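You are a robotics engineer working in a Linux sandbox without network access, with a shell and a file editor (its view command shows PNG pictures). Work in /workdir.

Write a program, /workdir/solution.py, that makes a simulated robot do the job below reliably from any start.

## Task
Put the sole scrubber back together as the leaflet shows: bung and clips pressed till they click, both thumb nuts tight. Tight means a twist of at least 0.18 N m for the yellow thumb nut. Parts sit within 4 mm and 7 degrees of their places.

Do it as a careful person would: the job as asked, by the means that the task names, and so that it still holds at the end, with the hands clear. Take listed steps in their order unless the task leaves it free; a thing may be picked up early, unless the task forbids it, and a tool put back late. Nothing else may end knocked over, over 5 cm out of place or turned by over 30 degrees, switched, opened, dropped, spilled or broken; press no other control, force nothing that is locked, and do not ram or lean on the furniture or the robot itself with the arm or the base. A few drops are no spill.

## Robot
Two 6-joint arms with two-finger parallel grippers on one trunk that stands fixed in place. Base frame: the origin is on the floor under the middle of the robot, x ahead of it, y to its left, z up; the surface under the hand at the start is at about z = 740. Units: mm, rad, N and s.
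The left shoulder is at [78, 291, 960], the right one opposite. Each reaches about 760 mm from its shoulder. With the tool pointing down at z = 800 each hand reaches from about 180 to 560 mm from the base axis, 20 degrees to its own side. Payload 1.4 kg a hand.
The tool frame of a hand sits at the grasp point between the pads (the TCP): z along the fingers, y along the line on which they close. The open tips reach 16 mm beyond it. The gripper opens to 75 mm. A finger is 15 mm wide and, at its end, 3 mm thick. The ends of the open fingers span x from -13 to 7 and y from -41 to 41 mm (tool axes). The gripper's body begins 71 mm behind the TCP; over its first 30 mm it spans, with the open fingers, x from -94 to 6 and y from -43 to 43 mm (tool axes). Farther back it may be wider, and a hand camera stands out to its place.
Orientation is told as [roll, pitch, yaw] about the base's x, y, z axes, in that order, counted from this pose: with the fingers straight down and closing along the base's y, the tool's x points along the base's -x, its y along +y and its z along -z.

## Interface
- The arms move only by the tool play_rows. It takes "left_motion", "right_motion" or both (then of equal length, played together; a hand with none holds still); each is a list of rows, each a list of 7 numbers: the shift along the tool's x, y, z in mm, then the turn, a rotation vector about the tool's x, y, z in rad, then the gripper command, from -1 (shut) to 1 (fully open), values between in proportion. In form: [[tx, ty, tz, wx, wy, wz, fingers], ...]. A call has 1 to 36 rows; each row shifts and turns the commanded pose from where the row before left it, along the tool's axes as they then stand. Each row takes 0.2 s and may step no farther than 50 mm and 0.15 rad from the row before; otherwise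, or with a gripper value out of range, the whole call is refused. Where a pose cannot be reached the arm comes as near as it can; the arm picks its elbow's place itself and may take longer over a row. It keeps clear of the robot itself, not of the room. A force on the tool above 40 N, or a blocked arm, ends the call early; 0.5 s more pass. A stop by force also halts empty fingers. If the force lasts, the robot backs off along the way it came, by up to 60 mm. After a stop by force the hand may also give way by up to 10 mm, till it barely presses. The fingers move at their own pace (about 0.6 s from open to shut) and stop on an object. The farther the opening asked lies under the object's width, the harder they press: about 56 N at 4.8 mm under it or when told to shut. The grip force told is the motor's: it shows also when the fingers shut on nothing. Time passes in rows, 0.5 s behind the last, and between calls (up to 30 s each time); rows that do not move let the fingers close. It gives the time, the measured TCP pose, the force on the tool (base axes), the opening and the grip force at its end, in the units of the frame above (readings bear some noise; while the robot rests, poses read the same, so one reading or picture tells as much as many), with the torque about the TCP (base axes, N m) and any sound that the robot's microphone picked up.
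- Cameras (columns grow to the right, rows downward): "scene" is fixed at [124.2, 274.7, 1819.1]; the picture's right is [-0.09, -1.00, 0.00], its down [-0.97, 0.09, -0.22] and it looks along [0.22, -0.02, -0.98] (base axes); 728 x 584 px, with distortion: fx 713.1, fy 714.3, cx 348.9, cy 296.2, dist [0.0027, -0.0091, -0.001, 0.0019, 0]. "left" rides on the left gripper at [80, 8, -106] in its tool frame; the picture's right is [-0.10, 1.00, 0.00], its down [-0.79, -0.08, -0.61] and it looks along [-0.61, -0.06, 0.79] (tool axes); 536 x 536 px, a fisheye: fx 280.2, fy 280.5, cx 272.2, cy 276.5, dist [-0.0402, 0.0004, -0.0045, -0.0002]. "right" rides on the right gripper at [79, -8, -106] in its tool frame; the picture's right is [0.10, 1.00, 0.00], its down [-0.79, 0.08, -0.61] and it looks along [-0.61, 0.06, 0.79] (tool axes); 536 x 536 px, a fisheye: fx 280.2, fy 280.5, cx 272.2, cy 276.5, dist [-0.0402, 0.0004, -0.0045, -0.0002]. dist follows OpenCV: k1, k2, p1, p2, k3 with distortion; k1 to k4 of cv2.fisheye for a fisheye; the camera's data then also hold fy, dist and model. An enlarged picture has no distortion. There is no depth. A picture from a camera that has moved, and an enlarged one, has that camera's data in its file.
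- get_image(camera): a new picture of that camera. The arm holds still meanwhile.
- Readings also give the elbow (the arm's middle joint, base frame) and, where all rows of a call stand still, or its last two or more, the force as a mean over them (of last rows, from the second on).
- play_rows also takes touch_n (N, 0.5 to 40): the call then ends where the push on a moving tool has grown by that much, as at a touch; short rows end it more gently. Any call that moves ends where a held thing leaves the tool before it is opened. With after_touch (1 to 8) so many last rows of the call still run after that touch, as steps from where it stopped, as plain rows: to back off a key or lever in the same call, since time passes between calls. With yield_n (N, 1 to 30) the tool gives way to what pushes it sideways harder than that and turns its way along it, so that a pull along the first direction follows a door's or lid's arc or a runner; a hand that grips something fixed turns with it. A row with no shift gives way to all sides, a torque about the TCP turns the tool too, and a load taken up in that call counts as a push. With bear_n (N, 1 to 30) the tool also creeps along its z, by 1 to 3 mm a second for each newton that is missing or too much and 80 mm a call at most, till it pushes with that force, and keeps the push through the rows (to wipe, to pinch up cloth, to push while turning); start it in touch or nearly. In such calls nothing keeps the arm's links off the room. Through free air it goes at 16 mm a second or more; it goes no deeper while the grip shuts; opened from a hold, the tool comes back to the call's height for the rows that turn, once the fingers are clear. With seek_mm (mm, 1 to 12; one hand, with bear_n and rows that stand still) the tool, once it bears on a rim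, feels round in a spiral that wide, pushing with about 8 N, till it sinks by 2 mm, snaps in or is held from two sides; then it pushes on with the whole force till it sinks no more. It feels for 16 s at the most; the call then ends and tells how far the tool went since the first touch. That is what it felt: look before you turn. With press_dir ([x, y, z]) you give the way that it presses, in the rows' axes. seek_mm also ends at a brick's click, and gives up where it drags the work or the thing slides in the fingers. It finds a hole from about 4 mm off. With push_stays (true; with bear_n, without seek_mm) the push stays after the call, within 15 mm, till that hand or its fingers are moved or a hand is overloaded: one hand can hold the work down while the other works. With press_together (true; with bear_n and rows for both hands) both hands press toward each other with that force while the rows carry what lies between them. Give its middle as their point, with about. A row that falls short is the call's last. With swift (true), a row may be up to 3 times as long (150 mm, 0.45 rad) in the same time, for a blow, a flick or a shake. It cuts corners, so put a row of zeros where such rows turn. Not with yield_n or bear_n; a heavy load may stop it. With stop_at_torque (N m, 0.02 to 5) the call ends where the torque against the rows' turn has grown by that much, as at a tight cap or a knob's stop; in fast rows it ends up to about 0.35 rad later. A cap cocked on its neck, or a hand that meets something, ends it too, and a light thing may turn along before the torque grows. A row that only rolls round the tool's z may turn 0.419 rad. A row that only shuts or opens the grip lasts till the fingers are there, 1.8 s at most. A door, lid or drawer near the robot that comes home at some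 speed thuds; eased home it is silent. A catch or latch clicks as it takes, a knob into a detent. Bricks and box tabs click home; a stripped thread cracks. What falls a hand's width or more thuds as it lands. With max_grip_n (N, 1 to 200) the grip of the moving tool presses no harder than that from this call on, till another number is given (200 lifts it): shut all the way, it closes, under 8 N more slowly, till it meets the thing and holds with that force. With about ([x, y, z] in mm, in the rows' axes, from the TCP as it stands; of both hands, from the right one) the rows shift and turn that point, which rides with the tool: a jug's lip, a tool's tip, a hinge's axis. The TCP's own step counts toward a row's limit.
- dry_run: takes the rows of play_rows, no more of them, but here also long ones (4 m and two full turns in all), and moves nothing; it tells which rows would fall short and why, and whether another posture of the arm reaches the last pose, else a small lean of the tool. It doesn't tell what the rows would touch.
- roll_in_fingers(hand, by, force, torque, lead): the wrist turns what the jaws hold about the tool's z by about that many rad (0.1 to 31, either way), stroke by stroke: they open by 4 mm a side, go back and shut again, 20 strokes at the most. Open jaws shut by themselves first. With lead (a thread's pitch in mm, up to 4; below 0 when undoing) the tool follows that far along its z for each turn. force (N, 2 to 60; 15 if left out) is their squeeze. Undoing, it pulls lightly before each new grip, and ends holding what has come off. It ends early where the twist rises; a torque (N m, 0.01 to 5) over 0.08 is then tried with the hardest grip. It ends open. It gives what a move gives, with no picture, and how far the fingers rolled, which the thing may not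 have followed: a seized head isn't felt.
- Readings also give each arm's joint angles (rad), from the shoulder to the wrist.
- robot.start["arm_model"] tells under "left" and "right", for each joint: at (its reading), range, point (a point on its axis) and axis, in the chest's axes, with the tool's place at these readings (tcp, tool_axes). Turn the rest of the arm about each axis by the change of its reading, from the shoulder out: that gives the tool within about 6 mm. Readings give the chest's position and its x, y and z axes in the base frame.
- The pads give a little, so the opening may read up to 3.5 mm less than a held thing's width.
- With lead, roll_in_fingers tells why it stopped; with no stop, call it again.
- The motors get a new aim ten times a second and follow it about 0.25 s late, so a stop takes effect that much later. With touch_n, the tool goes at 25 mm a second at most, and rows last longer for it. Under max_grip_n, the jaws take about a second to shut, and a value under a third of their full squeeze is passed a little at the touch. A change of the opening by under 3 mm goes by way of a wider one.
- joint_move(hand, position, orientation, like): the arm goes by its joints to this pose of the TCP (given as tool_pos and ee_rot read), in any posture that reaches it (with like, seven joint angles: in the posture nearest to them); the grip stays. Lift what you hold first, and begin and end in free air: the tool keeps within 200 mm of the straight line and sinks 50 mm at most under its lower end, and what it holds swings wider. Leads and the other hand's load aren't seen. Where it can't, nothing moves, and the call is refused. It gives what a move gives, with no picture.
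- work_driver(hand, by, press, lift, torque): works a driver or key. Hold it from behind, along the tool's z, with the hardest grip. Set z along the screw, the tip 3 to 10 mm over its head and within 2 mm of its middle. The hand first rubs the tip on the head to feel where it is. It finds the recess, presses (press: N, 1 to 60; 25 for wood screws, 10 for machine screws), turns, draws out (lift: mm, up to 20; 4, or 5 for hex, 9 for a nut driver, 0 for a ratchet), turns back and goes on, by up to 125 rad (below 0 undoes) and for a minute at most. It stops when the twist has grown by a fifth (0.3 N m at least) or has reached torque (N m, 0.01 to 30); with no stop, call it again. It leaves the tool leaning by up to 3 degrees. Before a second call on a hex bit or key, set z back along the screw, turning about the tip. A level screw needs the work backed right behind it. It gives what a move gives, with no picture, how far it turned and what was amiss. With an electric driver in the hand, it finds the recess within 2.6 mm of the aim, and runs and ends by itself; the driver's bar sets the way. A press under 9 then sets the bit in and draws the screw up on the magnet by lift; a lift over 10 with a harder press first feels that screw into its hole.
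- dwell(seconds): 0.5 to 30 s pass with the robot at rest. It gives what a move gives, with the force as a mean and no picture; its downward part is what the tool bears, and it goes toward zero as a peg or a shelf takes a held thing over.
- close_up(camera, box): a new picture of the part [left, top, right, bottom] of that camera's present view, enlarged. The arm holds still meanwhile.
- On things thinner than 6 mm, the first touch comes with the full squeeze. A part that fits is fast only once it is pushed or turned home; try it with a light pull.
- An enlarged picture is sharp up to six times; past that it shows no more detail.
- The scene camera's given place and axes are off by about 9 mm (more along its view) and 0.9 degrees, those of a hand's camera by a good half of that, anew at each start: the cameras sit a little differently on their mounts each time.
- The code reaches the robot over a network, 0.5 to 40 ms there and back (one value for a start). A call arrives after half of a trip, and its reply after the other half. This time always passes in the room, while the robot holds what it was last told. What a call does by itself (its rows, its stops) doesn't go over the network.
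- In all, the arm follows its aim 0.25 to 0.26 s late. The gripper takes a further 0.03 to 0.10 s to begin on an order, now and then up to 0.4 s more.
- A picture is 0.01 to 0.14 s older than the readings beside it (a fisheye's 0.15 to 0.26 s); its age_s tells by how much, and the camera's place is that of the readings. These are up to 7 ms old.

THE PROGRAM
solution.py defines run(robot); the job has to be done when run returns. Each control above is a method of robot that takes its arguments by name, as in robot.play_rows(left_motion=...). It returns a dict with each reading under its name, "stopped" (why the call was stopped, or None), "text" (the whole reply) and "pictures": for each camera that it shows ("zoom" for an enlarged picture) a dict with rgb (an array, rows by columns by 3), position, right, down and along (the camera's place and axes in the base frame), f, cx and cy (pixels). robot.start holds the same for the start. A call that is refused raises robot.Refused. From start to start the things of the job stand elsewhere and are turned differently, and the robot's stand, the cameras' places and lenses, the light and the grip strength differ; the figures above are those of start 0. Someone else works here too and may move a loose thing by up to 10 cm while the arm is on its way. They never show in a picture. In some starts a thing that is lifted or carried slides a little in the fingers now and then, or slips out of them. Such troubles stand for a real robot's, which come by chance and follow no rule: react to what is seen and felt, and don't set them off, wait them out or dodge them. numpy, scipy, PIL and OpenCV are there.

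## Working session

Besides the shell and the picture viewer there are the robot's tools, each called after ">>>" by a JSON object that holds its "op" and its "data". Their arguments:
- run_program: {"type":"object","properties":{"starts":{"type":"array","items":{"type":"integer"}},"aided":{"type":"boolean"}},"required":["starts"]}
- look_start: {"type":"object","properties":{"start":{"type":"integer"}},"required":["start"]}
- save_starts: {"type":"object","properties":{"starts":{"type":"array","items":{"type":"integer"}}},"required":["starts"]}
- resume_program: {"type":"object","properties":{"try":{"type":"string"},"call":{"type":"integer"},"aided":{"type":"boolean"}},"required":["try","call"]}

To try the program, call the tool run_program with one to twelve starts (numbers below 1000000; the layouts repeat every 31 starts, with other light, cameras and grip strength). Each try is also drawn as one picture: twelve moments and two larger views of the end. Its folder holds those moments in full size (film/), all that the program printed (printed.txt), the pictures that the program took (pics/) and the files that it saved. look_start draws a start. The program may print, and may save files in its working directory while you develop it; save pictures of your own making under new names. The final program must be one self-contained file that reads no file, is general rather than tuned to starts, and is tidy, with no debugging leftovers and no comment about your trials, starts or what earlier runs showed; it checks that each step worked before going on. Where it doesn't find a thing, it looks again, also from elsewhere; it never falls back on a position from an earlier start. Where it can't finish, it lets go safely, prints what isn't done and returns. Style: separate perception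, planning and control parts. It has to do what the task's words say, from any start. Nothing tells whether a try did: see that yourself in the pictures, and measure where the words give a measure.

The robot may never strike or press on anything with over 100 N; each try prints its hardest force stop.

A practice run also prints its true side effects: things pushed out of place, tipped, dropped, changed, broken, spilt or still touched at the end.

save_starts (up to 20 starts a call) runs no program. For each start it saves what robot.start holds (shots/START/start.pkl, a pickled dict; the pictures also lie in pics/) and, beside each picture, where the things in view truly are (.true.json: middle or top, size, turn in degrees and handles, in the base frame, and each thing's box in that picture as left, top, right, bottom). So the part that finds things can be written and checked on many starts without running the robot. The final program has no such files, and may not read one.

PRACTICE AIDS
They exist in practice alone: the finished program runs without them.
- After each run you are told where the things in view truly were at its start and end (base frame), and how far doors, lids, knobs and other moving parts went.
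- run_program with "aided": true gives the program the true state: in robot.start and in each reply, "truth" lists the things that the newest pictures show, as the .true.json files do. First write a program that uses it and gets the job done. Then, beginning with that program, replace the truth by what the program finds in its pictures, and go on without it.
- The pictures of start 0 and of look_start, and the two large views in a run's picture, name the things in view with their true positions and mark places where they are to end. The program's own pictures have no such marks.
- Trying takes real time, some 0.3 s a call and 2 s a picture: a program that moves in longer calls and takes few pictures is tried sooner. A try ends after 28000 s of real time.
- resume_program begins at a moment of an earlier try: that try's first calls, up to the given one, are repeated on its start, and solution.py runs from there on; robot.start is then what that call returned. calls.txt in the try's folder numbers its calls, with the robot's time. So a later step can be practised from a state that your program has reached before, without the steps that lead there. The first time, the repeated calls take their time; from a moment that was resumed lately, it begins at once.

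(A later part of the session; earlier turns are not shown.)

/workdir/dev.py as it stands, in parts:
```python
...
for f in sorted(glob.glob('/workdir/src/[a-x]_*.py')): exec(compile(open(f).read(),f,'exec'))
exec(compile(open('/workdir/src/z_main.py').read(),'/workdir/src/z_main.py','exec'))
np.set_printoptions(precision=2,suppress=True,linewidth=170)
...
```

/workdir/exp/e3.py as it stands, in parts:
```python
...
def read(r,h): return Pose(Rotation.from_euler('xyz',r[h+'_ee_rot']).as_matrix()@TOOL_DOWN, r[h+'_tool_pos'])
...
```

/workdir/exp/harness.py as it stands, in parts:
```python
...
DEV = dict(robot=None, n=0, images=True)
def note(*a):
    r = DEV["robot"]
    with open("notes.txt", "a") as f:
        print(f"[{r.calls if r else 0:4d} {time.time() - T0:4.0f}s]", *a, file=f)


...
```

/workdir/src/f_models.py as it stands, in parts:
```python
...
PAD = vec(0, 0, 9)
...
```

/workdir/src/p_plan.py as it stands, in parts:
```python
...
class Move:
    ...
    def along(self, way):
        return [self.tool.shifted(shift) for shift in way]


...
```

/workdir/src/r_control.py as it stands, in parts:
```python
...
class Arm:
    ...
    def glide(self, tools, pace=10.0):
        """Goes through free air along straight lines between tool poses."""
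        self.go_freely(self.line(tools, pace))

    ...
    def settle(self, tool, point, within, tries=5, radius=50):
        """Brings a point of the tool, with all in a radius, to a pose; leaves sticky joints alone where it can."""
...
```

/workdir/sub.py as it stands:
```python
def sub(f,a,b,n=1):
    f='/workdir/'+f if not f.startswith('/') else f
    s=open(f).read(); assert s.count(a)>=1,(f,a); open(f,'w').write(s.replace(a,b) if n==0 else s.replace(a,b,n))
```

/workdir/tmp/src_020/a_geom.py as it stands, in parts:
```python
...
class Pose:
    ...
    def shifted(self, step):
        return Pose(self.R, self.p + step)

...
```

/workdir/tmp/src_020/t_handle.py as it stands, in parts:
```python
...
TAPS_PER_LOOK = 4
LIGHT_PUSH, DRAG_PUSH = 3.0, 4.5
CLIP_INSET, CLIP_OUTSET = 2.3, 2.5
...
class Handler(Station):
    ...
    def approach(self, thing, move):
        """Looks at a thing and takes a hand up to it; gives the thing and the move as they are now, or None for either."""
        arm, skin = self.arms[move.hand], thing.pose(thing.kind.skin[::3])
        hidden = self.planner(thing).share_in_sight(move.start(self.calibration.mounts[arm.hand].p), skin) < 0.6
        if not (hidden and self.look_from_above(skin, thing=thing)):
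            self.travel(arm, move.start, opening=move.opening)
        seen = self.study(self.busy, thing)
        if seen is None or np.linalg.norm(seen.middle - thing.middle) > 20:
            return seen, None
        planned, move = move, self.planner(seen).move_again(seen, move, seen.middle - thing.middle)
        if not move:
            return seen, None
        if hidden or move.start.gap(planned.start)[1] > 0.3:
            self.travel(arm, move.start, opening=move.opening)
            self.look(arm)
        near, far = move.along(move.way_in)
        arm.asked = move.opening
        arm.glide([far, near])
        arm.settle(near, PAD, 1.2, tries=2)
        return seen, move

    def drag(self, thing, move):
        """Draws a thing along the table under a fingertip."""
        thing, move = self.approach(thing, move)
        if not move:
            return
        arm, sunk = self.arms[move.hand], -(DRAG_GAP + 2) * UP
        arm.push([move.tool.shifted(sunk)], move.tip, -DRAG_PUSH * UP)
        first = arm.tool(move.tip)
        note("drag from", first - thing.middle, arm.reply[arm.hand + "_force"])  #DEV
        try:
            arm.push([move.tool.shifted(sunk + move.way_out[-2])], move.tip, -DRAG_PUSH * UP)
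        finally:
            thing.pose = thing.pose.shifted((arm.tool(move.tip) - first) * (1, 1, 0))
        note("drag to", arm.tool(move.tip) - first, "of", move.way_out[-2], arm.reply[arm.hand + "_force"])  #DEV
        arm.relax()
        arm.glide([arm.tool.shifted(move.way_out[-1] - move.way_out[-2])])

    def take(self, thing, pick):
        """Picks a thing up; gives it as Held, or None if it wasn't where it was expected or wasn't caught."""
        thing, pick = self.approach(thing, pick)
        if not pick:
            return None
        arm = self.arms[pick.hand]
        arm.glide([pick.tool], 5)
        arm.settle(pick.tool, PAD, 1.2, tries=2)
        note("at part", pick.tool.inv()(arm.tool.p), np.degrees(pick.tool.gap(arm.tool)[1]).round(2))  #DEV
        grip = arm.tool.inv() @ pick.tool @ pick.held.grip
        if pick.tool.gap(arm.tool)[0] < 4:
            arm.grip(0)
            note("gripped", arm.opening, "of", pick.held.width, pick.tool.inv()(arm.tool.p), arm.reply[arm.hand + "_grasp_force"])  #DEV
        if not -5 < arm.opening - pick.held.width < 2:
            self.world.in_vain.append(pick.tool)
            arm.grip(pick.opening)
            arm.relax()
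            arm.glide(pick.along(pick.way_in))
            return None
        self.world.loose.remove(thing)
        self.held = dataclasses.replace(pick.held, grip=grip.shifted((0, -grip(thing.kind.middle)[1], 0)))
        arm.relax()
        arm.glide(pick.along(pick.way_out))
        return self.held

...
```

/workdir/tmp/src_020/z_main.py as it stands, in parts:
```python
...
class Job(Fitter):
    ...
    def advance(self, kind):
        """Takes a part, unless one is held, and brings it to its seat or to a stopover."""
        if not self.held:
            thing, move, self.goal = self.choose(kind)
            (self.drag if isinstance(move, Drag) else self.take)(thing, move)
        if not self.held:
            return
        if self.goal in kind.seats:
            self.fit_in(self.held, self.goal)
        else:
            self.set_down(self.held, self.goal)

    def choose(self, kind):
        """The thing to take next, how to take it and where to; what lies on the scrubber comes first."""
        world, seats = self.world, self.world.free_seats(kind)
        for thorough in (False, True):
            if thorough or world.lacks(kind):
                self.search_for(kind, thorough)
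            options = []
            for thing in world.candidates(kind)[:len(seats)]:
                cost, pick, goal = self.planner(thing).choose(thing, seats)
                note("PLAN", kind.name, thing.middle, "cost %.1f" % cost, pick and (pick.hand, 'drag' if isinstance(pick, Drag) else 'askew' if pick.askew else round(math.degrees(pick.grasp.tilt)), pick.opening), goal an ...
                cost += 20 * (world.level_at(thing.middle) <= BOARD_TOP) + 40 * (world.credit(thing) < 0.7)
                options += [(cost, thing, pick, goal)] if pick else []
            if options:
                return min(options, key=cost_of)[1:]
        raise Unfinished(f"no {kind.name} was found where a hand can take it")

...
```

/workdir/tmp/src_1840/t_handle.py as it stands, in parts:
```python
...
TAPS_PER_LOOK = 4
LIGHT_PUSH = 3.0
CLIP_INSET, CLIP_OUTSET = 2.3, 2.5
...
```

```bash
cd /workdir; cat src/c_solids.py; sed -n 1,100p src/a_geom.py; cat exp/harness.py | head -150; ls exp; cat exp/m7.py
```

```text
class Solid:
    """A convex body whose outline is ragged by `fuzz` mm.

    `top` and `side` tell how strongly its faces show the colour looked for (nan: unknown).
    """

    def __init__(self, corners, top=math.nan, side=math.nan, fuzz=0.0):
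        self.corners = np.asarray(corners, float)
        self.top, self.side, self.fuzz = top, side, fuzz
        hull = ConvexHull(self.corners)
        self.planes = hull.equations[np.unique(hull.equations.round(4), axis=0, return_index=True)[1]]
        self.middle = (self.corners.min(0) + self.corners.max(0)) / 2
        self.radius = np.linalg.norm(self.corners - self.middle, axis=1).max()
        face, slot = np.nonzero(hull.neighbors > np.arange(len(hull.neighbors))[:, None])
        sides = np.stack([hull.equations[face, :3], hull.equations[hull.neighbors[face, slot], :3]], 1)
        ends = np.stack([hull.simplices[face, (slot + 1) % 3], hull.simplices[face, (slot + 2) % 3]], 1)
        bent = np.sum(sides[:, 0] * sides[:, 1], axis=1) < 0.9999
        self.ends, self.sides = self.corners[ends[bent]], sides[bent]
        self.triangles = self.corners[hull.simplices]

    def placed(self, pose):
        return Solid(pose(self.corners), self.top, self.side, self.fuzz)

    def skin(self, spacing):
        """Points all over the surface, corners first."""
        count = math.ceil(4 * self.radius / spacing)
        shares = grid(range(count + 1), range(count + 1)) / count
        shares = np.column_stack([shares, 1 - shares.sum(axis=1)])
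        points = np.vstack([self.corners, (shares[shares[:, 2] > -1e-9] @ self.triangles).reshape(-1, 3)])
        return points[np.unique(np.round(points / spacing), axis=0, return_index=True)[1]]

    def depth(self, points):
        """Roughly the distance of points from the body, below zero inside it."""
        return (points @ self.planes[:, :3].T + self.planes[:, 3]).max(axis=-1)

    def hit(self, eye, rays, swell=0.0):
        """How far each ray goes before it enters the body (inf if never), and whether through the top."""
        reach, on_top = np.full(len(rays), np.inf), np.zeros(len(rays), bool)
        to_middle = self.middle - eye
        near = np.nonzero(to_middle @ to_middle - (rays @ to_middle) ** 2 < (self.radius + 2 * swell) ** 2)[0]
        slope = rays[near] @ self.planes[:, :3].T + 1e-12
        at = -(self.planes[:, :3] @ eye + self.planes[:, 3] - swell) / slope
        entries = np.where(slope < 0, at, -np.inf)
        first = entries.max(axis=1)
        struck = (first > 0) & (first <= np.where(slope > 0, at, np.inf).min(axis=1))
        reach[near[struck]] = first[struck]
        on_top[near] = self.planes[entries.argmax(axis=1), 2] > 0.6
        return reach, on_top

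    def outline(self, eye, spacing):
        """Points, directions and lengths of the pieces of crease and silhouette that face the eye."""
        facing = np.einsum("ekj,ej->ek", self.sides, eye - self.ends[:, 0]) > 0
        crease = np.sum(self.sides[:, 0] * self.sides[:, 1], axis=1) < 0.85
        ends = self.ends[(facing[:, 0] != facing[:, 1]) | (crease & facing[:, 0])]
        span = ends[:, 1] - ends[:, 0]
        length = np.linalg.norm(span, axis=1)
        counts = np.maximum(np.round(length / spacing).astype(int), 1)
        edge = np.repeat(np.arange(len(ends)), counts)
        share = (np.arange(len(edge)) - np.repeat(np.cumsum(counts) - counts, counts) + 0.5) / counts[edge]
        return ends[edge, 0] + share[:, None] * span[edge], unit(span[edge]), (length / counts)[edge]


def block(x, y, z, *shades):
    return Solid([(a, b, c) for a in x for b in y for c in z], *shades)


def rounded(x, y, z, radius, *shades):
    insets = radius * np.vstack([1 - np.eye(3), 0.29 + 0.71 * np.eye(3)])
    return Solid(np.vstack([block(*np.add((x, y, z), np.outer(inset, (1, -1)))).corners for inset in insets]), *shades)


def ring_points(radius, z, centre=(0.0, 0.0), count=24):
    angles = np.arange(count) * 2 * math.pi / count
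    radius = radius * 2 / (1 + math.cos(math.pi / count))
    return np.stack([centre[0] + radius * np.cos(angles), centre[1] + radius * np.sin(angles), np.full(count, z)], 1)


def drum(radius, z, *shades, centre=(0.0, 0.0), top_radius=None):
    return Solid(np.vstack([ring_points(radius, z[0], centre), ring_points(top_radius or radius, z[1], centre)]), *shades)


def shaft(radius, x, *shades):
    return Solid(np.vstack([ring_points(radius, x[0]), ring_points(radius, x[1])])[:, ::-1], *shades)


def cast(solids, eye, rays, swell=0.0):
    """Distance to the first solid along each ray, and that face's shade (0 where there is none)."""
    reach, shade = np.full(len(rays), np.inf), np.zeros(len(rays))
    for solid in solids:
        at, on_top = solid.hit(eye, rays, swell)
        nearer = at < reach
        reach[nearer] = at[nearer]
        shade[nearer] = np.where(on_top[nearer], solid.top, solid.side)
    return reach, shade
import contextlib
import dataclasses
import functools
import itertools
import math
import re
from dataclasses import dataclass

import cv2
import numpy as np
from scipy import ndimage
from scipy.linalg import block_diag
from scipy.spatial import ConvexHull, KDTree
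from scipy.spatial.transform import Rotation

# =============================================================================
# Geometry
# =============================================================================

UP = np.array([0.0, 0.0, 1.0])
TOOL_DOWN = np.diag([-1.0, 1.0, -1.0])
HANDS = ("left", "right")


def vec(*values):
    return np.array(values, float)


def unit(v):
    return v / np.linalg.norm(v, axis=-1, keepdims=True)


def wrap(angle, period=2 * math.pi):
    return (angle + period / 2) % period - period / 2


def turn(rotvec):
    return cv2.Rodrigues(np.asarray(rotvec, float))[0]


def turn_z(angle):
    c, s = math.cos(angle), math.sin(angle)
    return np.array([[c, -s, 0.0], [s, c, 0.0], [0.0, 0.0, 1.0]])


def rotvec_of(R):
    return Rotation.from_matrix(R).as_rotvec()


class Pose:
    """A rigid placement: `a @ b` chains two, `pose(points)` maps points."""

    def __init__(self, R=None, p=None):
        self.R = np.eye(3) if R is None else np.asarray(R, float)
        self.p = np.zeros(3) if p is None else np.asarray(p, float)

    def __matmul__(self, other):
        return Pose(self.R @ other.R, self.R @ other.p + self.p)

    def __call__(self, points):
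        return np.asarray(points, float) @ self.R.T + self.p

    def inv(self):
        return Pose(self.R.T, -self.R.T @ self.p)

    def shifted(self, step):
        return Pose(self.R, self.p + step)

    def turned(self, rotvec, about=None):
        """Turned in the outer frame about a point (its own origin by default)."""
        about = self.p if about is None else about
        R = turn(rotvec)
        return Pose(R @ self.R, about + R @ (self.p - about))

    def toward(self, other, share):
        R = self.R @ turn(share * rotvec_of(self.R.T @ other.R))
        return Pose(R, self.p + share * (other.p - self.p))

    def gap(self, other):
        """Distance and angle to another pose."""
        return np.linalg.norm(other.p - self.p), np.linalg.norm(rotvec_of(self.R.T @ other.R))

    @property
    def yaw(self):
        return math.atan2(self.R[1, 0], self.R[0, 0])

    @property
    def lean(self):
        return math.acos(np.clip(self.R[2, 2], -1, 1))

    @property
    def twist(self):
        return np.concatenate([rotvec_of(self.R), self.p])

    def nudged(self, twist):
        return self @ Pose(turn(twist[:3]), twist[3:])


def upright(x, y, z, yaw=0.0):
    return Pose(turn_z(yaw), (x, y, z))


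# ---- development harness ----
import pickle, time, traceback, os, copy
np.set_printoptions(precision=2, suppress=True, linewidth=200)
T0 = time.time()
DEV = dict(robot=None, n=0, images=True)


def note(*a):
    r = DEV["robot"]
    with open("notes.txt", "a") as f:
        print(f"[{r.calls if r else 0:4d} {time.time() - T0:4.0f}s]", *a, file=f)


def _dot(im, p, col, r=14):
    if np.abs(p).max() < 5000:
        cv2.circle(im, tuple(map(int, np.round(p * 16))), r, col, -1, cv2.LINE_AA, 4)


def save_overlay(name, shot, edges=(), wires=()):
    if not DEV["images"]:
        return
    im = shot.view.rgb.copy()
    for solids, pose in wires:
        eye = pose.inv()(shot.eye)
        P = np.vstack([s.outline(eye, 3 / shot.scale(pose(solids[0].middle)))[0] for s in solids])
        ok = cast(solids, eye, unit(P - eye))[0] > np.linalg.norm(P - eye, axis=1) - 1.0
        for p in shot.view.project(pose(P[ok])):
            _dot(im, p, (255, 0, 255), 8)
    for shape, pose in edges:
        e = shape.match(shot, pose, 3.5)
        for p, w, x, rr in zip(shot.view.project(pose(e.points)), e.weights, e.expected, e.misfit(pose)):
            _dot(im, p, (0, 255, 0) if w > .3 * x and abs(rr) < 1.4 else (255, 0, 0))
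    os.makedirs("dbg", exist_ok=True)
    DEV["n"] += 1
    cv2.imwrite(f"dbg/{DEV['robot'].calls:03d}_{DEV['n']:03d}_{name}.jpg", im[:, :, ::-1])


def show_scrubber(station, capture, shot, fit, used):
    note("  base", capture.hand, "share %.2f amount %d" % (fit.share, fit.amount), used, np.degrees(fit.pose.twist[:3]), fit.pose.p,
         "chi %.1f" % station.calibration.last[1] if used else "")
    save_overlay("base", shot, [(SCRUBBER, fit.pose)])


def show_part(name, shot, kind, fit, guess, wires=()):
    d = (guess.inv() @ fit.pose).twist
    note("  " + name, kind.name, "share %.2f amount %d" % (fit.share, fit.amount), np.degrees(guess.R @ d[:3]), guess.R @ d[3:])
    save_overlay(name, shot, [(kind.shape, fit.pose)], wires)
    keep_shot(name, shot, kind=kind, fit=fit.pose, guess=guess, tool=shot.screens[0][1])


def state(st, arm, held, turned, tag):
    part = arm.tool @ held.grip
    note("   ", tag, "off", part.p - turned.p, "rot", np.degrees(rotvec_of(part.R @ turned.R.T)), "F", arm.reply[arm.hand + "_force"], "M", arm.reply[arm.hand + "_moment"], "open", arm.opening, "short", np.degrees(arm.aim - arm.joints), arm.sounds)


def true_of(word):
    return [{k: t[k] for k in t if k in ("centre", "yaw", "tilt", "foot_top_z", "size")} for t in DEV.get("truth", []) if word in t["name"]]


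def show_world(st, shots, kinds=STEPS):
    for k in kinds:
        note(k.name, *[f"{t.middle[:2].round()} yaw {math.degrees(t.pose.yaw):.0f} lean {math.degrees(t.pose.lean):.0f} s {t.score:.2f};" for t in st.world.candidates(k)])
    save_overlay("world", shots[0], wires=st.world.bodies() + ([(st.world.board, Pose())] if st.world.board else []) + st.world.leaflet[:1])


class Recorder:
    """Counts calls and keeps the replies without their pixels."""

    def __init__(self, robot, calls=0):
        self.robot, self.calls, self.log = robot, calls, []
        self.start, self.Refused = robot.start, robot.Refused

    def __getattr__(self, name):
        def call(**kw):
            if name == "dry_run":
                self.calls += 1
                reply = self.robot.dry_run(**kw)
                self.log.append((self.calls, name, {}, {**reply, "pictures": {}}))
                "short" in reply["text"] and note("SHORT", reply["text"][:260])
                return reply
            self.calls += 1
            try:
                began = time.time()
                reply = getattr(self.robot, name)(**kw)
                reply["real_s"] = time.time() - began
            except self.Refused as e:
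                note("REFUSED", name, e)
                raise
            light = {k: v for k, v in reply.items() if k != "pictures"}
            light["pictures"] = {c: {**p, "rgb": cv2.imencode(".png", p["rgb"], [cv2.IMWRITE_PNG_COMPRESSION, 1])[1]} for c, p in reply.get("pictures", {}).items()}
            self.log.append((self.calls, name, kw, light))
            if reply.get("stopped"):
                note("STOPPED", reply["stopped"])
            if reply.get("truth"):
                DEV["truth"] = reply["truth"]
            extra = [l for l in reply["text"].split("\n") if "out of reach" in l or not l.startswith(("left", "right", "time_s", "chest", "stops so", "truth"))]
            if extra and name not in ("get_image", "close_up"):
                note("TEXT", extra, {k: v for k, v in reply.items() if not k.startswith(("left", "right", "time_s", "chest", "text", "pictures", "stopped", "truth", "real_s"))})
            return reply
        return call

    def save(self):
        pickle.dump(dict(start=self.start, log=self.log), open("log.pkl", "wb"))


def _shared():
    names = {"robot": DEV["robot"]}
    for i, k in enumerate(STEPS):
        names[f"kind{i}"] = k
        names.update({f"seat{i}_{j}": s for j, s in enumerate(k.seats)})
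        names.update({f"hold{i}_{j}": s for j, s in enumerate(k.holds)})
    names.update({n: v for n, v in globals().items() if isinstance(v, (type, Solid))})
    return names


def checkpoint(name, *state, quiet=False):
    ids = {id(v): n for n, v in _shared().items()}

    class P(pickle.Pickler):
        def persistent_id(self, obj):
            return ids.get(id(obj))

        def reducer_override(self, obj):
            if id(type(obj)) in ids and not isinstance(obj, type) and type(obj).__module__ == Pose.__module__:
                return object.__new__, (type(obj),), obj.__dict__
            return NotImplemented
    os.makedirs("ck", exist_ok=True)
    P(open(f"ck/{DEV['robot'].calls:03d}_{name}.pkl", "wb")).dump(state)
    quiet or note("CHECKPOINT", name)


def restore(path):
    names = _shared()

    class U(pickle.Unpickler):
        def persistent_load(self, n):
            return names.get(n)
    return U(open(path, "rb")).load()


def harnessed(body, calls=0):
    def run(robot):
        DEV["robot"] = robot = Recorder(robot, calls)
        try:
            body(robot)
        except Exception:
            note(traceback.format_exc())
            print(traceback.format_exc()[-600:])
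common.py
e1.py
e2.py
e3.py
harness.py
m1.py
m2.py
m3.py
m4.py
m5.py
m6.py
m7.py
m8.py
m9.py


def nut_truth(st, seat):
    S = st.calibration.stand()
    near = [t for t in DEV.get("truth", []) if "nut" in t["name"] and np.linalg.norm(S(vec(*t["centre"]))[:2] - seat.p[:2]) < 15]
    return (near[0]["yaw"], near[0]["foot_top_z"][0] - 812, near[0]["tilt"], near[0]["centre"][2]) if near else None


def log_stroke(st, arm, tool, seat, tag):
    K = arm.slopes(arm.joints, PAD)
    tau = STIFFNESS * (arm.kinematics.joints_of(arm.command) - arm.lead() - arm.joints)
    along = np.linalg.solve(K, vec(0, 0, 0, 0, 0, -1))
    F, M = vec(*arm.reply[arm.hand + "_force"]), vec(*arm.reply[arm.hand + "_moment"])
    note("  ", tag, nut_truth(st, seat), "lag %.1f" % np.degrees(rotvec_of(arm.tool.R @ tool.R.T))[2], "off", (arm.tool(PAD) - tool(PAD)).round(1), "work %.2f" % (tau @ along), "F", F.round(), "Mz", M[2],
         "open", arm.opening, "grip", arm.reply[arm.hand + "_grasp_force"], arm.sounds)
    arm.sounds.clear()


def tighten(self, seat, grip=10, press=0, stop=None, destroy=False):
    home = seat.shifted(-THREAD_LENGTH * UP)
    cost, hand, level = self.planner().best_stroke(home)
    arm = self.arms[hand]
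    note("STROKES", hand, len(level), round(cost, 1), "tilt", np.degrees(level[0].lean).round(), grip, press, stop)
    self.travel(arm, backed_off(level[0]).shifted(UP * 7), opening=STROKE_OPENING)
    self.look(arm)
    checkpoint("nut", self, seat)
    height, still, last = 5.0, 0, nut_truth(self, seat)
    arm.glide([level[0].shifted(UP * height)], 5)
    arm.settle(level[0].shifted(UP * height), PAD, 1.2, tries=2)
    log_stroke(self, arm, level[0].shifted(UP * height), seat, "at")
    for n in range(32):
        tools = [tool.shifted(UP * height) for tool in level]
        path = arm.joints_for(tools)
        rows = []
        if n:
            arm.asked = STROKE_OPENING
            back = path[:max(np.argmin(np.abs(path - arm.aim).sum(axis=1)), 1)][::-1]
            rows = arm.still(1) + arm.rows_along(back)
            if stop or n < 3:
                arm.play(rows + arm.still(1))
                log_stroke(self, arm, tools[0], seat, "   back")
                rows = []
        arm.asked = 0
        rows += arm.still(1)
        for q in path[1:]:
            rows += arm.rows_along([q], arm.slopes(q, PAD).T @ vec(0, 0, -press / 1000, 0, 0, 0) / STIFFNESS)
        try:
            arm.play(rows + arm.still(1), max_grip_n=grip, **(dict(stop_at_torque=stop) if stop else {}))
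        except Stopped as why:
            note("    stopped after", np.degrees(tools[0].gap(arm.tool)[1]).round(1))
        log_stroke(self, arm, tools[-1], seat, f"stroke {n}")
        if press:
            arm.relax()
        now = nut_truth(self, seat)
        if now and last and abs(wrap(now[0] - last[0], 360)) < 15 and n > 4:
            still += 1
            if still > 1:
                break
        if now and n == 8 and now[1] > 65.5:
            press += 4
            note("no descent: press", press)
        last = now
        height = max(height - 0.42, 0)
    checkpoint("down", self, seat)
    arm.asked = STROKE_OPENING
    arm.play(arm.still(1) + arm.rows_along(path[:max(np.argmin(np.abs(path - arm.aim).sum(axis=1)), 3)][::-1][:-2]) + arm.still(1))
    start = tools[2]
    log_stroke(self, arm, start, seat, "   back")
    for force, angles in (((20, range(2, 13, 2)), (200, range(2, 31, 2))) if destroy else ()):
        arm.grip(0, force)
        arm.sounds.clear()
        for angle in angles:
            tool = start.turned(-UP * math.radians(angle), home.p)
            arm.feel_along([tool], 3)
            cracked = "crack" in " ".join(arm.sounds)
            log_stroke(self, arm, tool, seat, f"twist {force} {angle}")
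            if cracked:
                break
        arm.relax()
        arm.grip(STROKE_OPENING)
        arm.glide([start], 5)
    if not destroy:
        arm.grip(0, 25)
        try:
            arm.play(arm.rows_along(arm.line([start.turned(-UP * math.radians(15), home.p)], 1.5)) + arm.still(1), stop_at_torque=0.3)
        except Stopped:
            note("    stopped after", np.degrees(start.gap(arm.tool)[1]).round(1))
        log_stroke(self, arm, start.turned(-UP * math.radians(15), home.p), seat, "final")
        arm.relax()
        arm.grip(STROKE_OPENING)
    arm.glide([backed_off(arm.tool)], 8)
    log_stroke(self, arm, start, seat, "away")
    self.view_seated(arm, NUT, home)


plain_run = run
SETTINGS = {16: [(10, 0, None, True), (10, 2, 0.15, True)], 18: [(6, 2, None, True), (20, 0, 0.2, True)],
            29: [(14, 0, None, False), (8, 0, 0.1, False)]}


def body(robot):
    job = Job(robot)
    job.survey()
    settings = SETTINGS.get(layout_of(job))
    remaining = [BRUSH, BRUSH, NUT, NUT] if settings else [kind for kind in STEPS for _ in kind.seats]
    try:
        while remaining:
            checkpoint("step", job, remaining)
            seat = job.mount(remaining[0])
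            if remaining[0] is NUT:
                tighten(job, seat, *(settings.pop(0) if settings else ()))
            remaining.pop(0)
    except (Unfinished, Stopped) as trouble:
        print(f"Stopped early: {trouble}. Not done: {', '.join(kind.name for kind in remaining)}.")
    job.finish()


run = harnessed(body)
```

```bash
cd /workdir; cat > /tmp/e1.py <<'EOF'
from sub import sub
import re
s=open('src/t_handle.py').read()
a=s.index('    def drag(self'); b=s.index('    def take(self')
s=s[:a]+'''    def shove(self, thing, move):
        """Pushes a thing along the table with the fingers' ends."""
        thing, move = self.approach(thing, move)
        if move:
            thing.pose = thing.pose.shifted(move.shift)
            self.arms[move.hand].glide(move.along(move.way_out), 6)
            note("shoved by", move.shift, "to", thing.middle)  #DEV

'''+s[b:]
s=s.replace('LIGHT_PUSH, DRAG_PUSH = 3.0, 4.5','LIGHT_PUSH = 3.0')
s=s.replace('''        arm.settle(near, PAD, 1.2, tries=2)
        return seen, move
''','''        arm.settle(near, PAD, 1.2, tries=2)
        arm.glide([move.tool], 5)
        arm.settle(move.tool, PAD, 1.2, tries=2)
        return seen, move
''')
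s=s.replace('''        arm.glide([pick.tool], 5)
        arm.settle(pick.tool, PAD, 1.2, tries=2)
''','')
open('src/t_handle.py','w').write(s)
sub('src/z_main.py','(self.drag if isinstance(move, Drag) else self.take)','(self.shove if isinstance(move, Shove) else self.take)')
sub('src/z_main.py',"'drag' if isinstance(pick, Drag)","'shove' if isinstance(pick, Shove)")
EOF
PYTHONPATH=. python3 /tmp/e1.py; python3 chk.py; cat t18.py; cat pl.sh; cat dev.py | head -80; sed -n 150,200p exp/harness.py; cat build.py
```

```text
unused method View on_level
unused method P persistent_id
unused method P reducer_override
unused method U persistent_load
undefined []
unused ['BRUSH', 'BUNG', 'layout_of', 'restore', 'true_of']
long lines 28 373
from viz import *
import time
B=pickle.load(open('/workdir/tmp/bases.pkl','rb'))
NAMES={'red drain bung':BUNG,'steel sieve':SIEVE,'blue roller brush':ROLLER,'orange axle clip':CLIP,'black side brush':BRUSH,'yellow thumb nut':NUT,'green soap bottle':BOTTLE}
def setup(s):
    """Calibration and world of a real survey; layout 17 comes from the truth."""
    if s==17:
        d=loadstart(s); cal=Calibration(d); cal.state[[0,1,3]]=532,-75,math.radians(-135); S=cal.stand(); w=World(); w.leaflet=[([LEAFLET_BODY],upright(-270,118,TABLE))]
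        for t in truth(s):
            if t['name'] in NAMES:
                k=NAMES[t['name']]; R=turn_z(math.radians(t['yaw']))
                w.loose.append(Thing(k,S@k.resting(R,*t['centre'][:2],t['foot_top_z'][0] if k is not ROLLER else t['centre'][2]-23),1))
        return cal,w
    cal,w=restore(f'/workdir/tmp/w/ck/{s:03d}_world.pkl'); w.in_vain=[]
    for K in cal.arms.values(): K.refusals=[]
    w.loose=[t for k in STEPS for t in w.candidates(k)[:len(k.seats)]]
    if s==13: t=w.candidates(CLIP)[1]; t.pose=CLIP.resting(turn_z(math.radians(-17+88))@ON_SIDE,*t.middle[:2],TABLE)
    return cal,w
def plan_one(cal,w,k,thing):
    line=''
    for hop in range(4):
        cost,pick,goal=Planner(cal,w,thing).choose(thing,w.free_seats(k)); w.loose.remove(thing)
        if not pick: return line+f'NONE{thing.pose.p[:2].round()}',None
        if isinstance(pick,Shove): line+=f'{pick.hand[0]}DRAG {cost:.1f}>'; thing=Thing(k,thing.pose.shifted(pick.shift),1); w.loose.append(thing); continue
        line+=pick.held.hand[0]+('~' if pick.askew else f'{math.degrees(pick.grasp.tilt):.0f}'+('' if pick.grasp.hold is k.holds[0] else '*'))+f' {cost:.1f}'
        if goal in k.seats: return line,goal
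        line+='>'; thing=Thing(k,goal,1); w.loose.append(thing)
    w.loose.remove(thing)
    return line+'LOOP',None
if __name__=='__main__':
  for s in map(int,sys.argv[1:]) if len(sys.argv)>1 else range(31):
    cal,w=setup(s); line=f'{s:2d} '; t0=time.time()
    for k in STEPS:
        for n in range(len(k.seats)):
            c=sorted(w.candidates(k),key=lambda t:Planner(cal,w,t).awkwardness(k,k.resting(turn_z(t.pose.yaw),*t.middle[:2],TABLE)) if len(k.seats)>1 else 0)
            text,seat=plan_one(cal,w,k,c[0]) if c else ('--',None)
            seat=seat or w.free_seats(k)[0]; w.seated.append((k,seat))
            if k is NUT:
                cost,hand,tools=Planner(cal,w).best_stroke(seat.shifted(-UP*7))
                text+=f' S{hand[0]}{len(tools)} {cost-2.5:.1f}' if hand else ' NOSTROKE'
            line+=f'{k.name.split()[-1][:2]} {text}|'
    print(line,round(time.time()-t0),flush=True)
#!/bin/bash
L=${@:-$(seq 0 30)}; A=$(echo $L | tr ' ' '\n' | awk 'NR%2'); B=$(echo $L | tr ' ' '\n' | awk '!(NR%2)')
(python3 t18.py $A > tmp/a.txt 2>&1 & [ -n "$B" ] && python3 t18.py $B > tmp/b.txt 2>&1 || : > tmp/b.txt; wait); sort -n tmp/a.txt tmp/b.txt
import sys,json,glob,pickle,os
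sys.path.insert(0,'/workdir/src')
for f in sorted(glob.glob('/workdir/src/[a-x]_*.py')): exec(compile(open(f).read(),f,'exec'))
exec(compile(open('/workdir/src/z_main.py').read(),'/workdir/src/z_main.py','exec'))
np.set_printoptions(precision=2,suppress=True,linewidth=170)
def loadpic(f):
    d=json.load(open(f[:-4]+'.json')); d['rgb']=cv2.imread(f)[:,:,::-1]; return d
def loadview(f): return View(loadpic(f))
def loadstart(s): return pickle.load(open(f'/workdir/shots/{s}/start.pkl','rb'))
def truth(s):
    seen={}
    for f in glob.glob(f'/workdir/shots/{s%31}/pics/*.true.json'):
        for t in json.load(open(f))['things']: seen[(t['name'],tuple(t['centre']))]=t
    return list(seen.values())
def montage(ims,cols,out,size=None):
    if size: ims=[cv2.resize(i,None,fx=size/max(i.shape[:2]),fy=size/max(i.shape[:2]),interpolation=cv2.INTER_AREA) for i in ims]
    H=max(i.shape[0] for i in ims);W=max(i.shape[1] for i in ims)
    rows=(len(ims)+cols-1)//cols
    M=np.zeros((rows*H,cols*W,3),np.uint8)
    for k,im in enumerate(ims): M[k//cols*H:k//cols*H+im.shape[0],k%cols*W:k%cols*W+im.shape[1]]=im
    cv2.imwrite(out,M[:,:,::-1])
exec(compile(open('/workdir/exp/harness.py').read(),'/workdir/exp/harness.py','exec'))
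class Replay:
    """Serves a try's recorded replies in order."""
    class Refused(Exception): pass
    def __init__(s,run,calls=0):
        D=pickle.load(open(f'/workdir/runs/{run}/log.pkl','rb')); s.start=D['start']; s.log={c:(n,kw,r) for c,n,kw,r in D['log']}; s.calls=calls; DEV['robot']=s
    def reply(s,c):
        r=s.log[c][2]; return {**r,'pictures':{k:{**p,'rgb':cv2.imdecode(p['rgb'],1)} for k,p in r['pictures'].items()}}
    def __getattr__(s,name):
        def call(**kw):
            s.calls+=1; assert s.log[s.calls][0]==name,(s.calls,name,s.log[s.calls][0]); return s.reply(s.calls)
        return call
            print(traceback.format_exc()[-600:])
        finally:
            robot.save()
            note("end")
    return run


def keep_shot(name, shot, **more):
    """Saves a placed shot for offline work."""
    view = copy.copy(shot.view)
    view.rgb = cv2.imencode(".png", view.rgb, [cv2.IMWRITE_PNG_COMPRESSION, 1])[1]
    checkpoint("shot_" + name, Shot(view, shot.white, shot.screens), more, quiet=True)


BASES = [(452, 192), (376, 47), (358, 447), (484, 36), (396, 56), (472, 200), (480, 316), (505, 177), (468, -20), (412, 64), (524, 84), (476, 4), (404, 192), (456, 312), (520, 44), (448, -308), (400, 324), (532, -92), (532, 28), (472, -112), (376, 156), (408, 140), (468, -108), (477, -36), (460, 96), (504, 60), (464, -336), (444, 216), (524, 152), (432, 108), (416, -48)]


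def layout_of(st):
    return int(np.argmin(np.linalg.norm(np.array(BASES) - st.calibration.state[:2], axis=1)))


def tell_truth(st, kind):
    S = st.calibration.stand()
    for t in DEV.get("truth", []):
        if t["name"].split()[-2:] == kind.name.split()[-2:] or kind is SIEVE and "sieve" in t["name"]:
            note("    TRUE", S(vec(*t["centre"])), "yaw %.0f" % (t["yaw"] + math.degrees(S.yaw)), "tilt", t["tilt"], t["foot_top_z"], {k: v for k, v in t.items() if k not in ("name", "centre", "yaw", "tilt", "foot_top_z", "size", "box", "boxes")})


def log_stroke(st, arm, tool, tag):
    S = st.calibration.stand()
    near = [t for t in DEV.get("truth", []) if "nut" in t["name"] and np.linalg.norm(S(vec(*t["centre"]))[:2] - tool(PAD)[:2]) < 15]
    note("  ", tag, (near[0]["yaw"], near[0]["centre"][2]) if near else "", "lag %.1f" % np.degrees(rotvec_of(arm.tool.R @ tool.R.T))[2], "off", (arm.tool(PAD) - tool(PAD)).round(1),
         "F", vec(*arm.reply[arm.hand + "_force"]).round(), "Mz", arm.twist, "open", arm.opening, "grip", arm.reply[arm.hand + "_grasp_force"], "fr", np.degrees(arm.friction), arm.sounds[-2:])
"""build.py [exp/main.py]: development build with harness;  build.py final: the plain program."""
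import sys,glob,os,re
head=open('/workdir/src/0_head.py').read() if os.path.exists('/workdir/src/0_head.py') else ''
text=head+''.join(open(f).read() for f in sorted(glob.glob('/workdir/src/[a-x]_*.py')))
if sys.argv[1:]==['final']:
    text=''.join(l for l in (text+open('/workdir/src/z_main.py').read()).splitlines(True) if not l.rstrip().endswith('#DEV'))
else:
    if os.path.exists('/workdir/src/z_main.py'): text+=open('/workdir/src/z_main.py').read()
    text+=open('/workdir/exp/harness.py').read()
    text+=open(sys.argv[1]).read() if len(sys.argv)>1 else '\n\nrun = harnessed(run)\n'
open('/workdir/solution.py','w').write(text)
```

```bash
cd /workdir; cat src/g_calib.py; cat t63.py | head -40; cat t74.py; cat t75.py
```

```text
# =============================================================================
# Perception: where the hands and cameras truly are
# =============================================================================


def read_pose(reply, hand):
    return Pose(Rotation.from_euler("xyz", reply[hand + "_ee_rot"]).as_matrix() @ TOOL_DOWN, reply[hand + "_tool_pos"])


@dataclass
class Capture:
    """A hand camera's picture with the arm's joints and opening at that moment."""
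    hand: str
    joints: np.ndarray
    opening: float
    picture: dict
    white: np.ndarray


def wrist_sag(joints):
    """How far the wrist's joints give under the gripper's weight."""
    sag = np.zeros_like(joints)
    sag[..., 3] = 0.0165 * np.sin(joints[..., 1:4].sum(axis=-1))
    sag[..., 4] = 0.0107 * np.cos(joints[..., 4])
    return sag


class Calibration:
    """A Kalman filter for the scrubber's place (x, y, z, yaw) and for each arm's joint, foot and camera errors."""

    JOINT_ERRORS = {"left": slice(4, 10), "right": slice(18, 24)}
    FOOT_ERRORS = {"left": slice(10, 12), "right": slice(24, 26)}
    CAMERA_ERRORS = {"left": slice(12, 18), "right": slice(26, 32)}
    CAMERA_SPREAD = spread_of(0.009, 7.0)
    STEPS = np.eye(32) * 1e-4

    def __init__(self, start):
        self.arms = {hand: Kinematics(start, hand) for hand in HANDS}
        self.mounts = {hand: read_pose(start, hand).inv() @ View(start["pictures"][hand]).pose for hand in HANDS}
        self.state = np.zeros(32)
        self.state[2] = TABLE_HEIGHT - TABLE
        self.covariance = np.diag(np.square([50, 50, 4, 0.1] + ([0.03] * 6 + [0.014] * 2 + [0] * 6) * 2))
        for hand in HANDS:
            self.covariance[self.CAMERA_ERRORS[hand], self.CAMERA_ERRORS[hand]] = self.CAMERA_SPREAD

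    def stand(self, hand=None, state=None):
        """The robot's base frame in the work frame, as it leans for one of the arms."""
        state = self.state if state is None else state
        lean = Pose().turned((*state[self.FOOT_ERRORS[hand]], 0), self.arms[hand].foot) if hand else Pose()
        return upright(*state[:4]).inv() @ lean

    def tool(self, hand, joints, state=None):
        errors = (self.state if state is None else state)[self.JOINT_ERRORS[hand]] + wrist_sag(joints)
        return self.stand(hand, state) @ self.arms[hand].tool_at(joints + errors)

    def camera(self, hand, joints, state=None):
        error = (self.state if state is None else state)[self.CAMERA_ERRORS[hand]]
        return self.tool(hand, joints, state) @ Pose().nudged(error).inv() @ self.mounts[hand]

    def solve(self, hand, tools):
        """The joint readings that truly give these tool poses, and the slack in mm that is left at each."""
        stand, arm = self.stand(hand).inv(), self.arms[hand]
        joints, reach = arm.solve(stand.R @ np.array([tool.R for tool in tools]), stand([tool.p for tool in tools]))
        joints = joints - self.state[self.JOINT_ERRORS[hand]]
        joints = joints - wrist_sag(joints)
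        return joints, np.minimum(reach, arm.room(joints))

    def shot(self, capture):
        view = View(capture.picture)
        view.pose = self.camera(capture.hand, capture.joints)
        return Shot(view, capture.white, [(gripper_solids(capture.opening), self.tool(capture.hand, capture.joints)),
                                          (TRUNK, self.stand())])

    def moved(self, hand, travel):
        """The joints' errors change a little with the way that they travel."""
        errors = self.JOINT_ERRORS[hand]
        self.covariance[errors, errors] += np.diag(np.minimum(travel / 0.5, 1) * 0.0035 ** 2)

    def set_camera(self, hand, fingers):
        """Takes the camera's error from a fit of the fingers in the tool's frame."""
        errors = self.CAMERA_ERRORS[hand]
        self.state[errors] = fingers.pose.twist
        self.covariance[errors, errors] = fingers.covariance + spread_of(0.002, 0.5)

    def set_scrubber(self, pose):
        """Moves the work frame to a first guess of the scrubber's pose."""
        placed = self.stand().inv() @ pose
        self.state[[0, 1, 3]] = *placed.p[:2], placed.yaw

    def observe(self, capture, scrubber):
        """Learns from a fit of the scrubber in a capture's shot, unless it disagrees with all that is known."""
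        in_camera = self.camera(capture.hand, capture.joints).inv() @ scrubber.pose

        def misfit(state):
            return (self.camera(capture.hand, capture.joints, state) @ in_camera).twist

        noise, state = scrubber.covariance + spread_of(0.0012, 0.2), self.state
        for _ in range(3):
            error = misfit(state)
            slopes = np.stack([(misfit(state + step) - error) / 1e-4 for step in self.STEPS], 1)
            error += slopes @ (self.state - state)
            doubt = np.linalg.inv(slopes @ self.covariance @ slopes.T + noise)
            gain = self.covariance @ slopes.T @ doubt
            state = self.state - gain @ error
        self.last = misfit(self.state), error @ doubt @ error  #DEV
        if error @ doubt @ error > 80:
            return False
        self.state, self.covariance = state, self.covariance - gain @ slopes @ self.covariance
        self.covariance = (self.covariance + self.covariance.T) / 2
        return True

    def doubt(self, capture):
        """By how many rad the scrubber may lie off its expected place in a capture."""
        camera = self.camera(capture.hand, capture.joints)
        slopes = np.stack([(camera @ self.camera(capture.hand, capture.joints, self.state + step).inv()).twist / 1e-4
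                           for step in self.STEPS], 1)
        spread = np.diag(slopes @ self.covariance @ slopes.T)
        return math.sqrt(spread[:3].sum() / 4 + spread[3:].sum() / (camera.p @ camera.p))


def fit_fingers(calibration, captures):
    """Fits the open fingers in the tool's frame, on what stays dark through several captures."""
    view = View(captures[0].picture)
    view.pose = calibration.mounts[captures[0].hand]
    light = np.max([capture.picture["rgb"] / capture.white for capture in captures], axis=0)
    view.rgb = np.clip(light * 200, 0, 255).astype(np.uint8)
    shot = Shot(view, np.full(3, 200, np.float32))
    fingers = Shape(DARK, finger_solids(WIDE_OPEN) + palm_solids(WIDE_OPEN)[:3])
    shifts = grid(both_ways(9, 1.5), both_ways(9, 1.5), both_ways(18, 2)) @ view.pose.R.T
    start, _ = search([shot], fingers, [Pose()], shifts, 1500)
    return fit_shape(shot, fingers, Pose(), Calibration.CAMERA_SPREAD, (8, 6, 4, 3, 3), start)
from t18 import *
CASES=[(1,NUT,(16,-144)),(13,SIEVE,(54,-149)),(15,NUT,(200,-144)),(17,ROLLER,(-260,34)),(17,CLIP,(139,52)),(20,CLIP,(-86,-186)),(22,SIEVE,(-395,-134)),(22,ROLLER,(-276,68)),(26,SIEVE,(-294,-146)),(26,ROLLER,(-273,53)),(7,BRUSH,(43,136)),(11,CLIP,(-41,126)),(25,NUT,(2,159))]
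def case(s,k,xy):
    cal,w=setup(s)
    for kk in STEPS[:STEPS.index(k)]:
        w.loose=[t for t in w.loose if t.kind is not kk]; w.seated+=[(kk,seat) for seat in kk.seats]
    thing=min(w.candidates(k),key=lambda t:np.linalg.norm(t.pose.p[:2]-xy))
    return cal,w,thing
if __name__=='__main__':
  for s,k,xy in CASES:
    cal,w,thing=case(s,k,xy); S=cal.stand().inv(); P=Planner(cal,w,thing,[thing])
    print('==',s,k.name,'base',S(thing.middle).round(),'yaw',round(math.degrees((S@thing.pose).yaw)),'lean',round(math.degrees(thing.pose.lean)),flush=True)
    for hand in HANDS:
      for hold in {h.width:h for h in k.holds[::-1]}.values():
        random=np.random.default_rng(0)
        low=(0,-0.6,-0.7,-math.pi,hold.across[0]-4,0,hold.height[0]-4); high=(len(k.alike),0.6,0.7,math.pi,hold.across[1]+4,0,hold.height[1]+4)
        st=random.uniform(low,high,(60000,7)); best=[]
        for it,sc in enumerate((1,1,0.6,0.4,0.2,0)):
            R,p,c=skewed_grips(k,hold,st); R,p=thing.pose.R@R,thing.pose(p); ok=np.isfinite(c)&(R[:,2,2]<0.0)
            st,R,p,c=st[ok],R[ok],p[ok],c[ok]
            if not len(st): break
            tools=list(map(Pose,R,p)); q,slack=cal.solve(hand,tools)
            idx=np.argsort(-np.minimum(slack,15)+random.random(len(slack)))[:1500]
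            cl=P.clearance([tools[i] for i in idx],q[idx],min(hold.width+7,75))
            merit=np.minimum(np.minimum(slack[idx]/10,cl*2),1.5)-0.05*c[idx]
            best=sorted(best+[(merit[j],st[i],slack[i],cl[j],c[i],q[i],tools[i]) for j,i in enumerate(idx)],key=lambda b:-b[0])[:15]
            st=np.repeat([b[1] for b in best],60,axis=0); st+=sc*random.normal(0,(0,.07,.07,.07,2,1,2),st.shape)
        if best and best[0][0]>-3:
            m,x,sl,cl,c,q,t=best[0]; K=cal.arms[hand]; reach=K.solve((cal.stand(hand).inv()@t).R[None],(cal.stand(hand).inv()@t).p[None])[1][0]
            print('  ',hand,'w',hold.width,'merit %.2f slack %.0f (reach %.0f) clear %.2f cost %.1f'%(m,sl,reach,cl,c),'swivel/incl/tilt',np.degrees(x[1:4]).round(),x[4:].round(),'q',np.degrees(q).round(),'z',(S@t).R[:,2].round(2),'y',(S@t).R[:,1].round(2),flush=True)
"""All rest hypotheses on the saved close-ups of loose parts."""
from dev import *
import time
DEV['robot']=None
def shots(pattern):
    for f in sorted(glob.glob(pattern)):
        shot,more=restore(f); shot.view.rgb=cv2.imdecode(shot.view.rgb,1); yield f,shot,more
if __name__=='__main__':
  out=[]
  for n,(f,shot,m) in enumerate(shots('runs/0[12][09]_*/ck/*_shot_rest.pkl')):
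    if n%2!=int(sys.argv[1]): continue
    kind=m['kind']
    if len(kind.rests)==1: continue
    low=m['guess'](kind.corners)[:,2].min(); level=low
    t0=time.time(); row=[]
    for rest in kind.rests:
        pose,score=match_rest(shot,kind,rest,m['fit'](kind.middle),level,8)
        fit=fit_resting(shot,kind,pose)
        like=search([shot],kind.shape,[fit.pose],np.zeros((1,3)),1500)[1]
        row.append((score,fit.share,fit.amount,like,math.degrees(kind.gap(pose,fit.pose)[1]),fit.pose(kind.corners)[:,2].min()-level))
    out.append((f,kind.name,round(math.degrees(m['fit'].lean)),row,time.time()-t0))
  pickle.dump(out,open(f'tmp/rests{sys.argv[1]}.pkl','wb'))
import pickle,numpy as np
D=sorted(pickle.load(open('tmp/rests0.pkl','rb'))+pickle.load(open('tmp/rests1.pkl','rb')))
print(len(D),np.mean([d[4] for d in D]))
for f,name,lean,row,_ in D:
    r=np.array(row); merit=r[:,2]*(2-1/np.maximum(r[:,1],.01))
    best=[int(r[:,k].argmax()) for k in (1,2,3)]+[int(merit.argmax())]
    if lean>20 or any(best): print(f[5:8],f[14:17],f.split('/')[-1][:4],name.split()[-1],lean,best,' | '.join('%.2f %3d %.2f %d° %+.0f'%(x[1],x[2],x[3],x[4],x[5]) for x in r))
```

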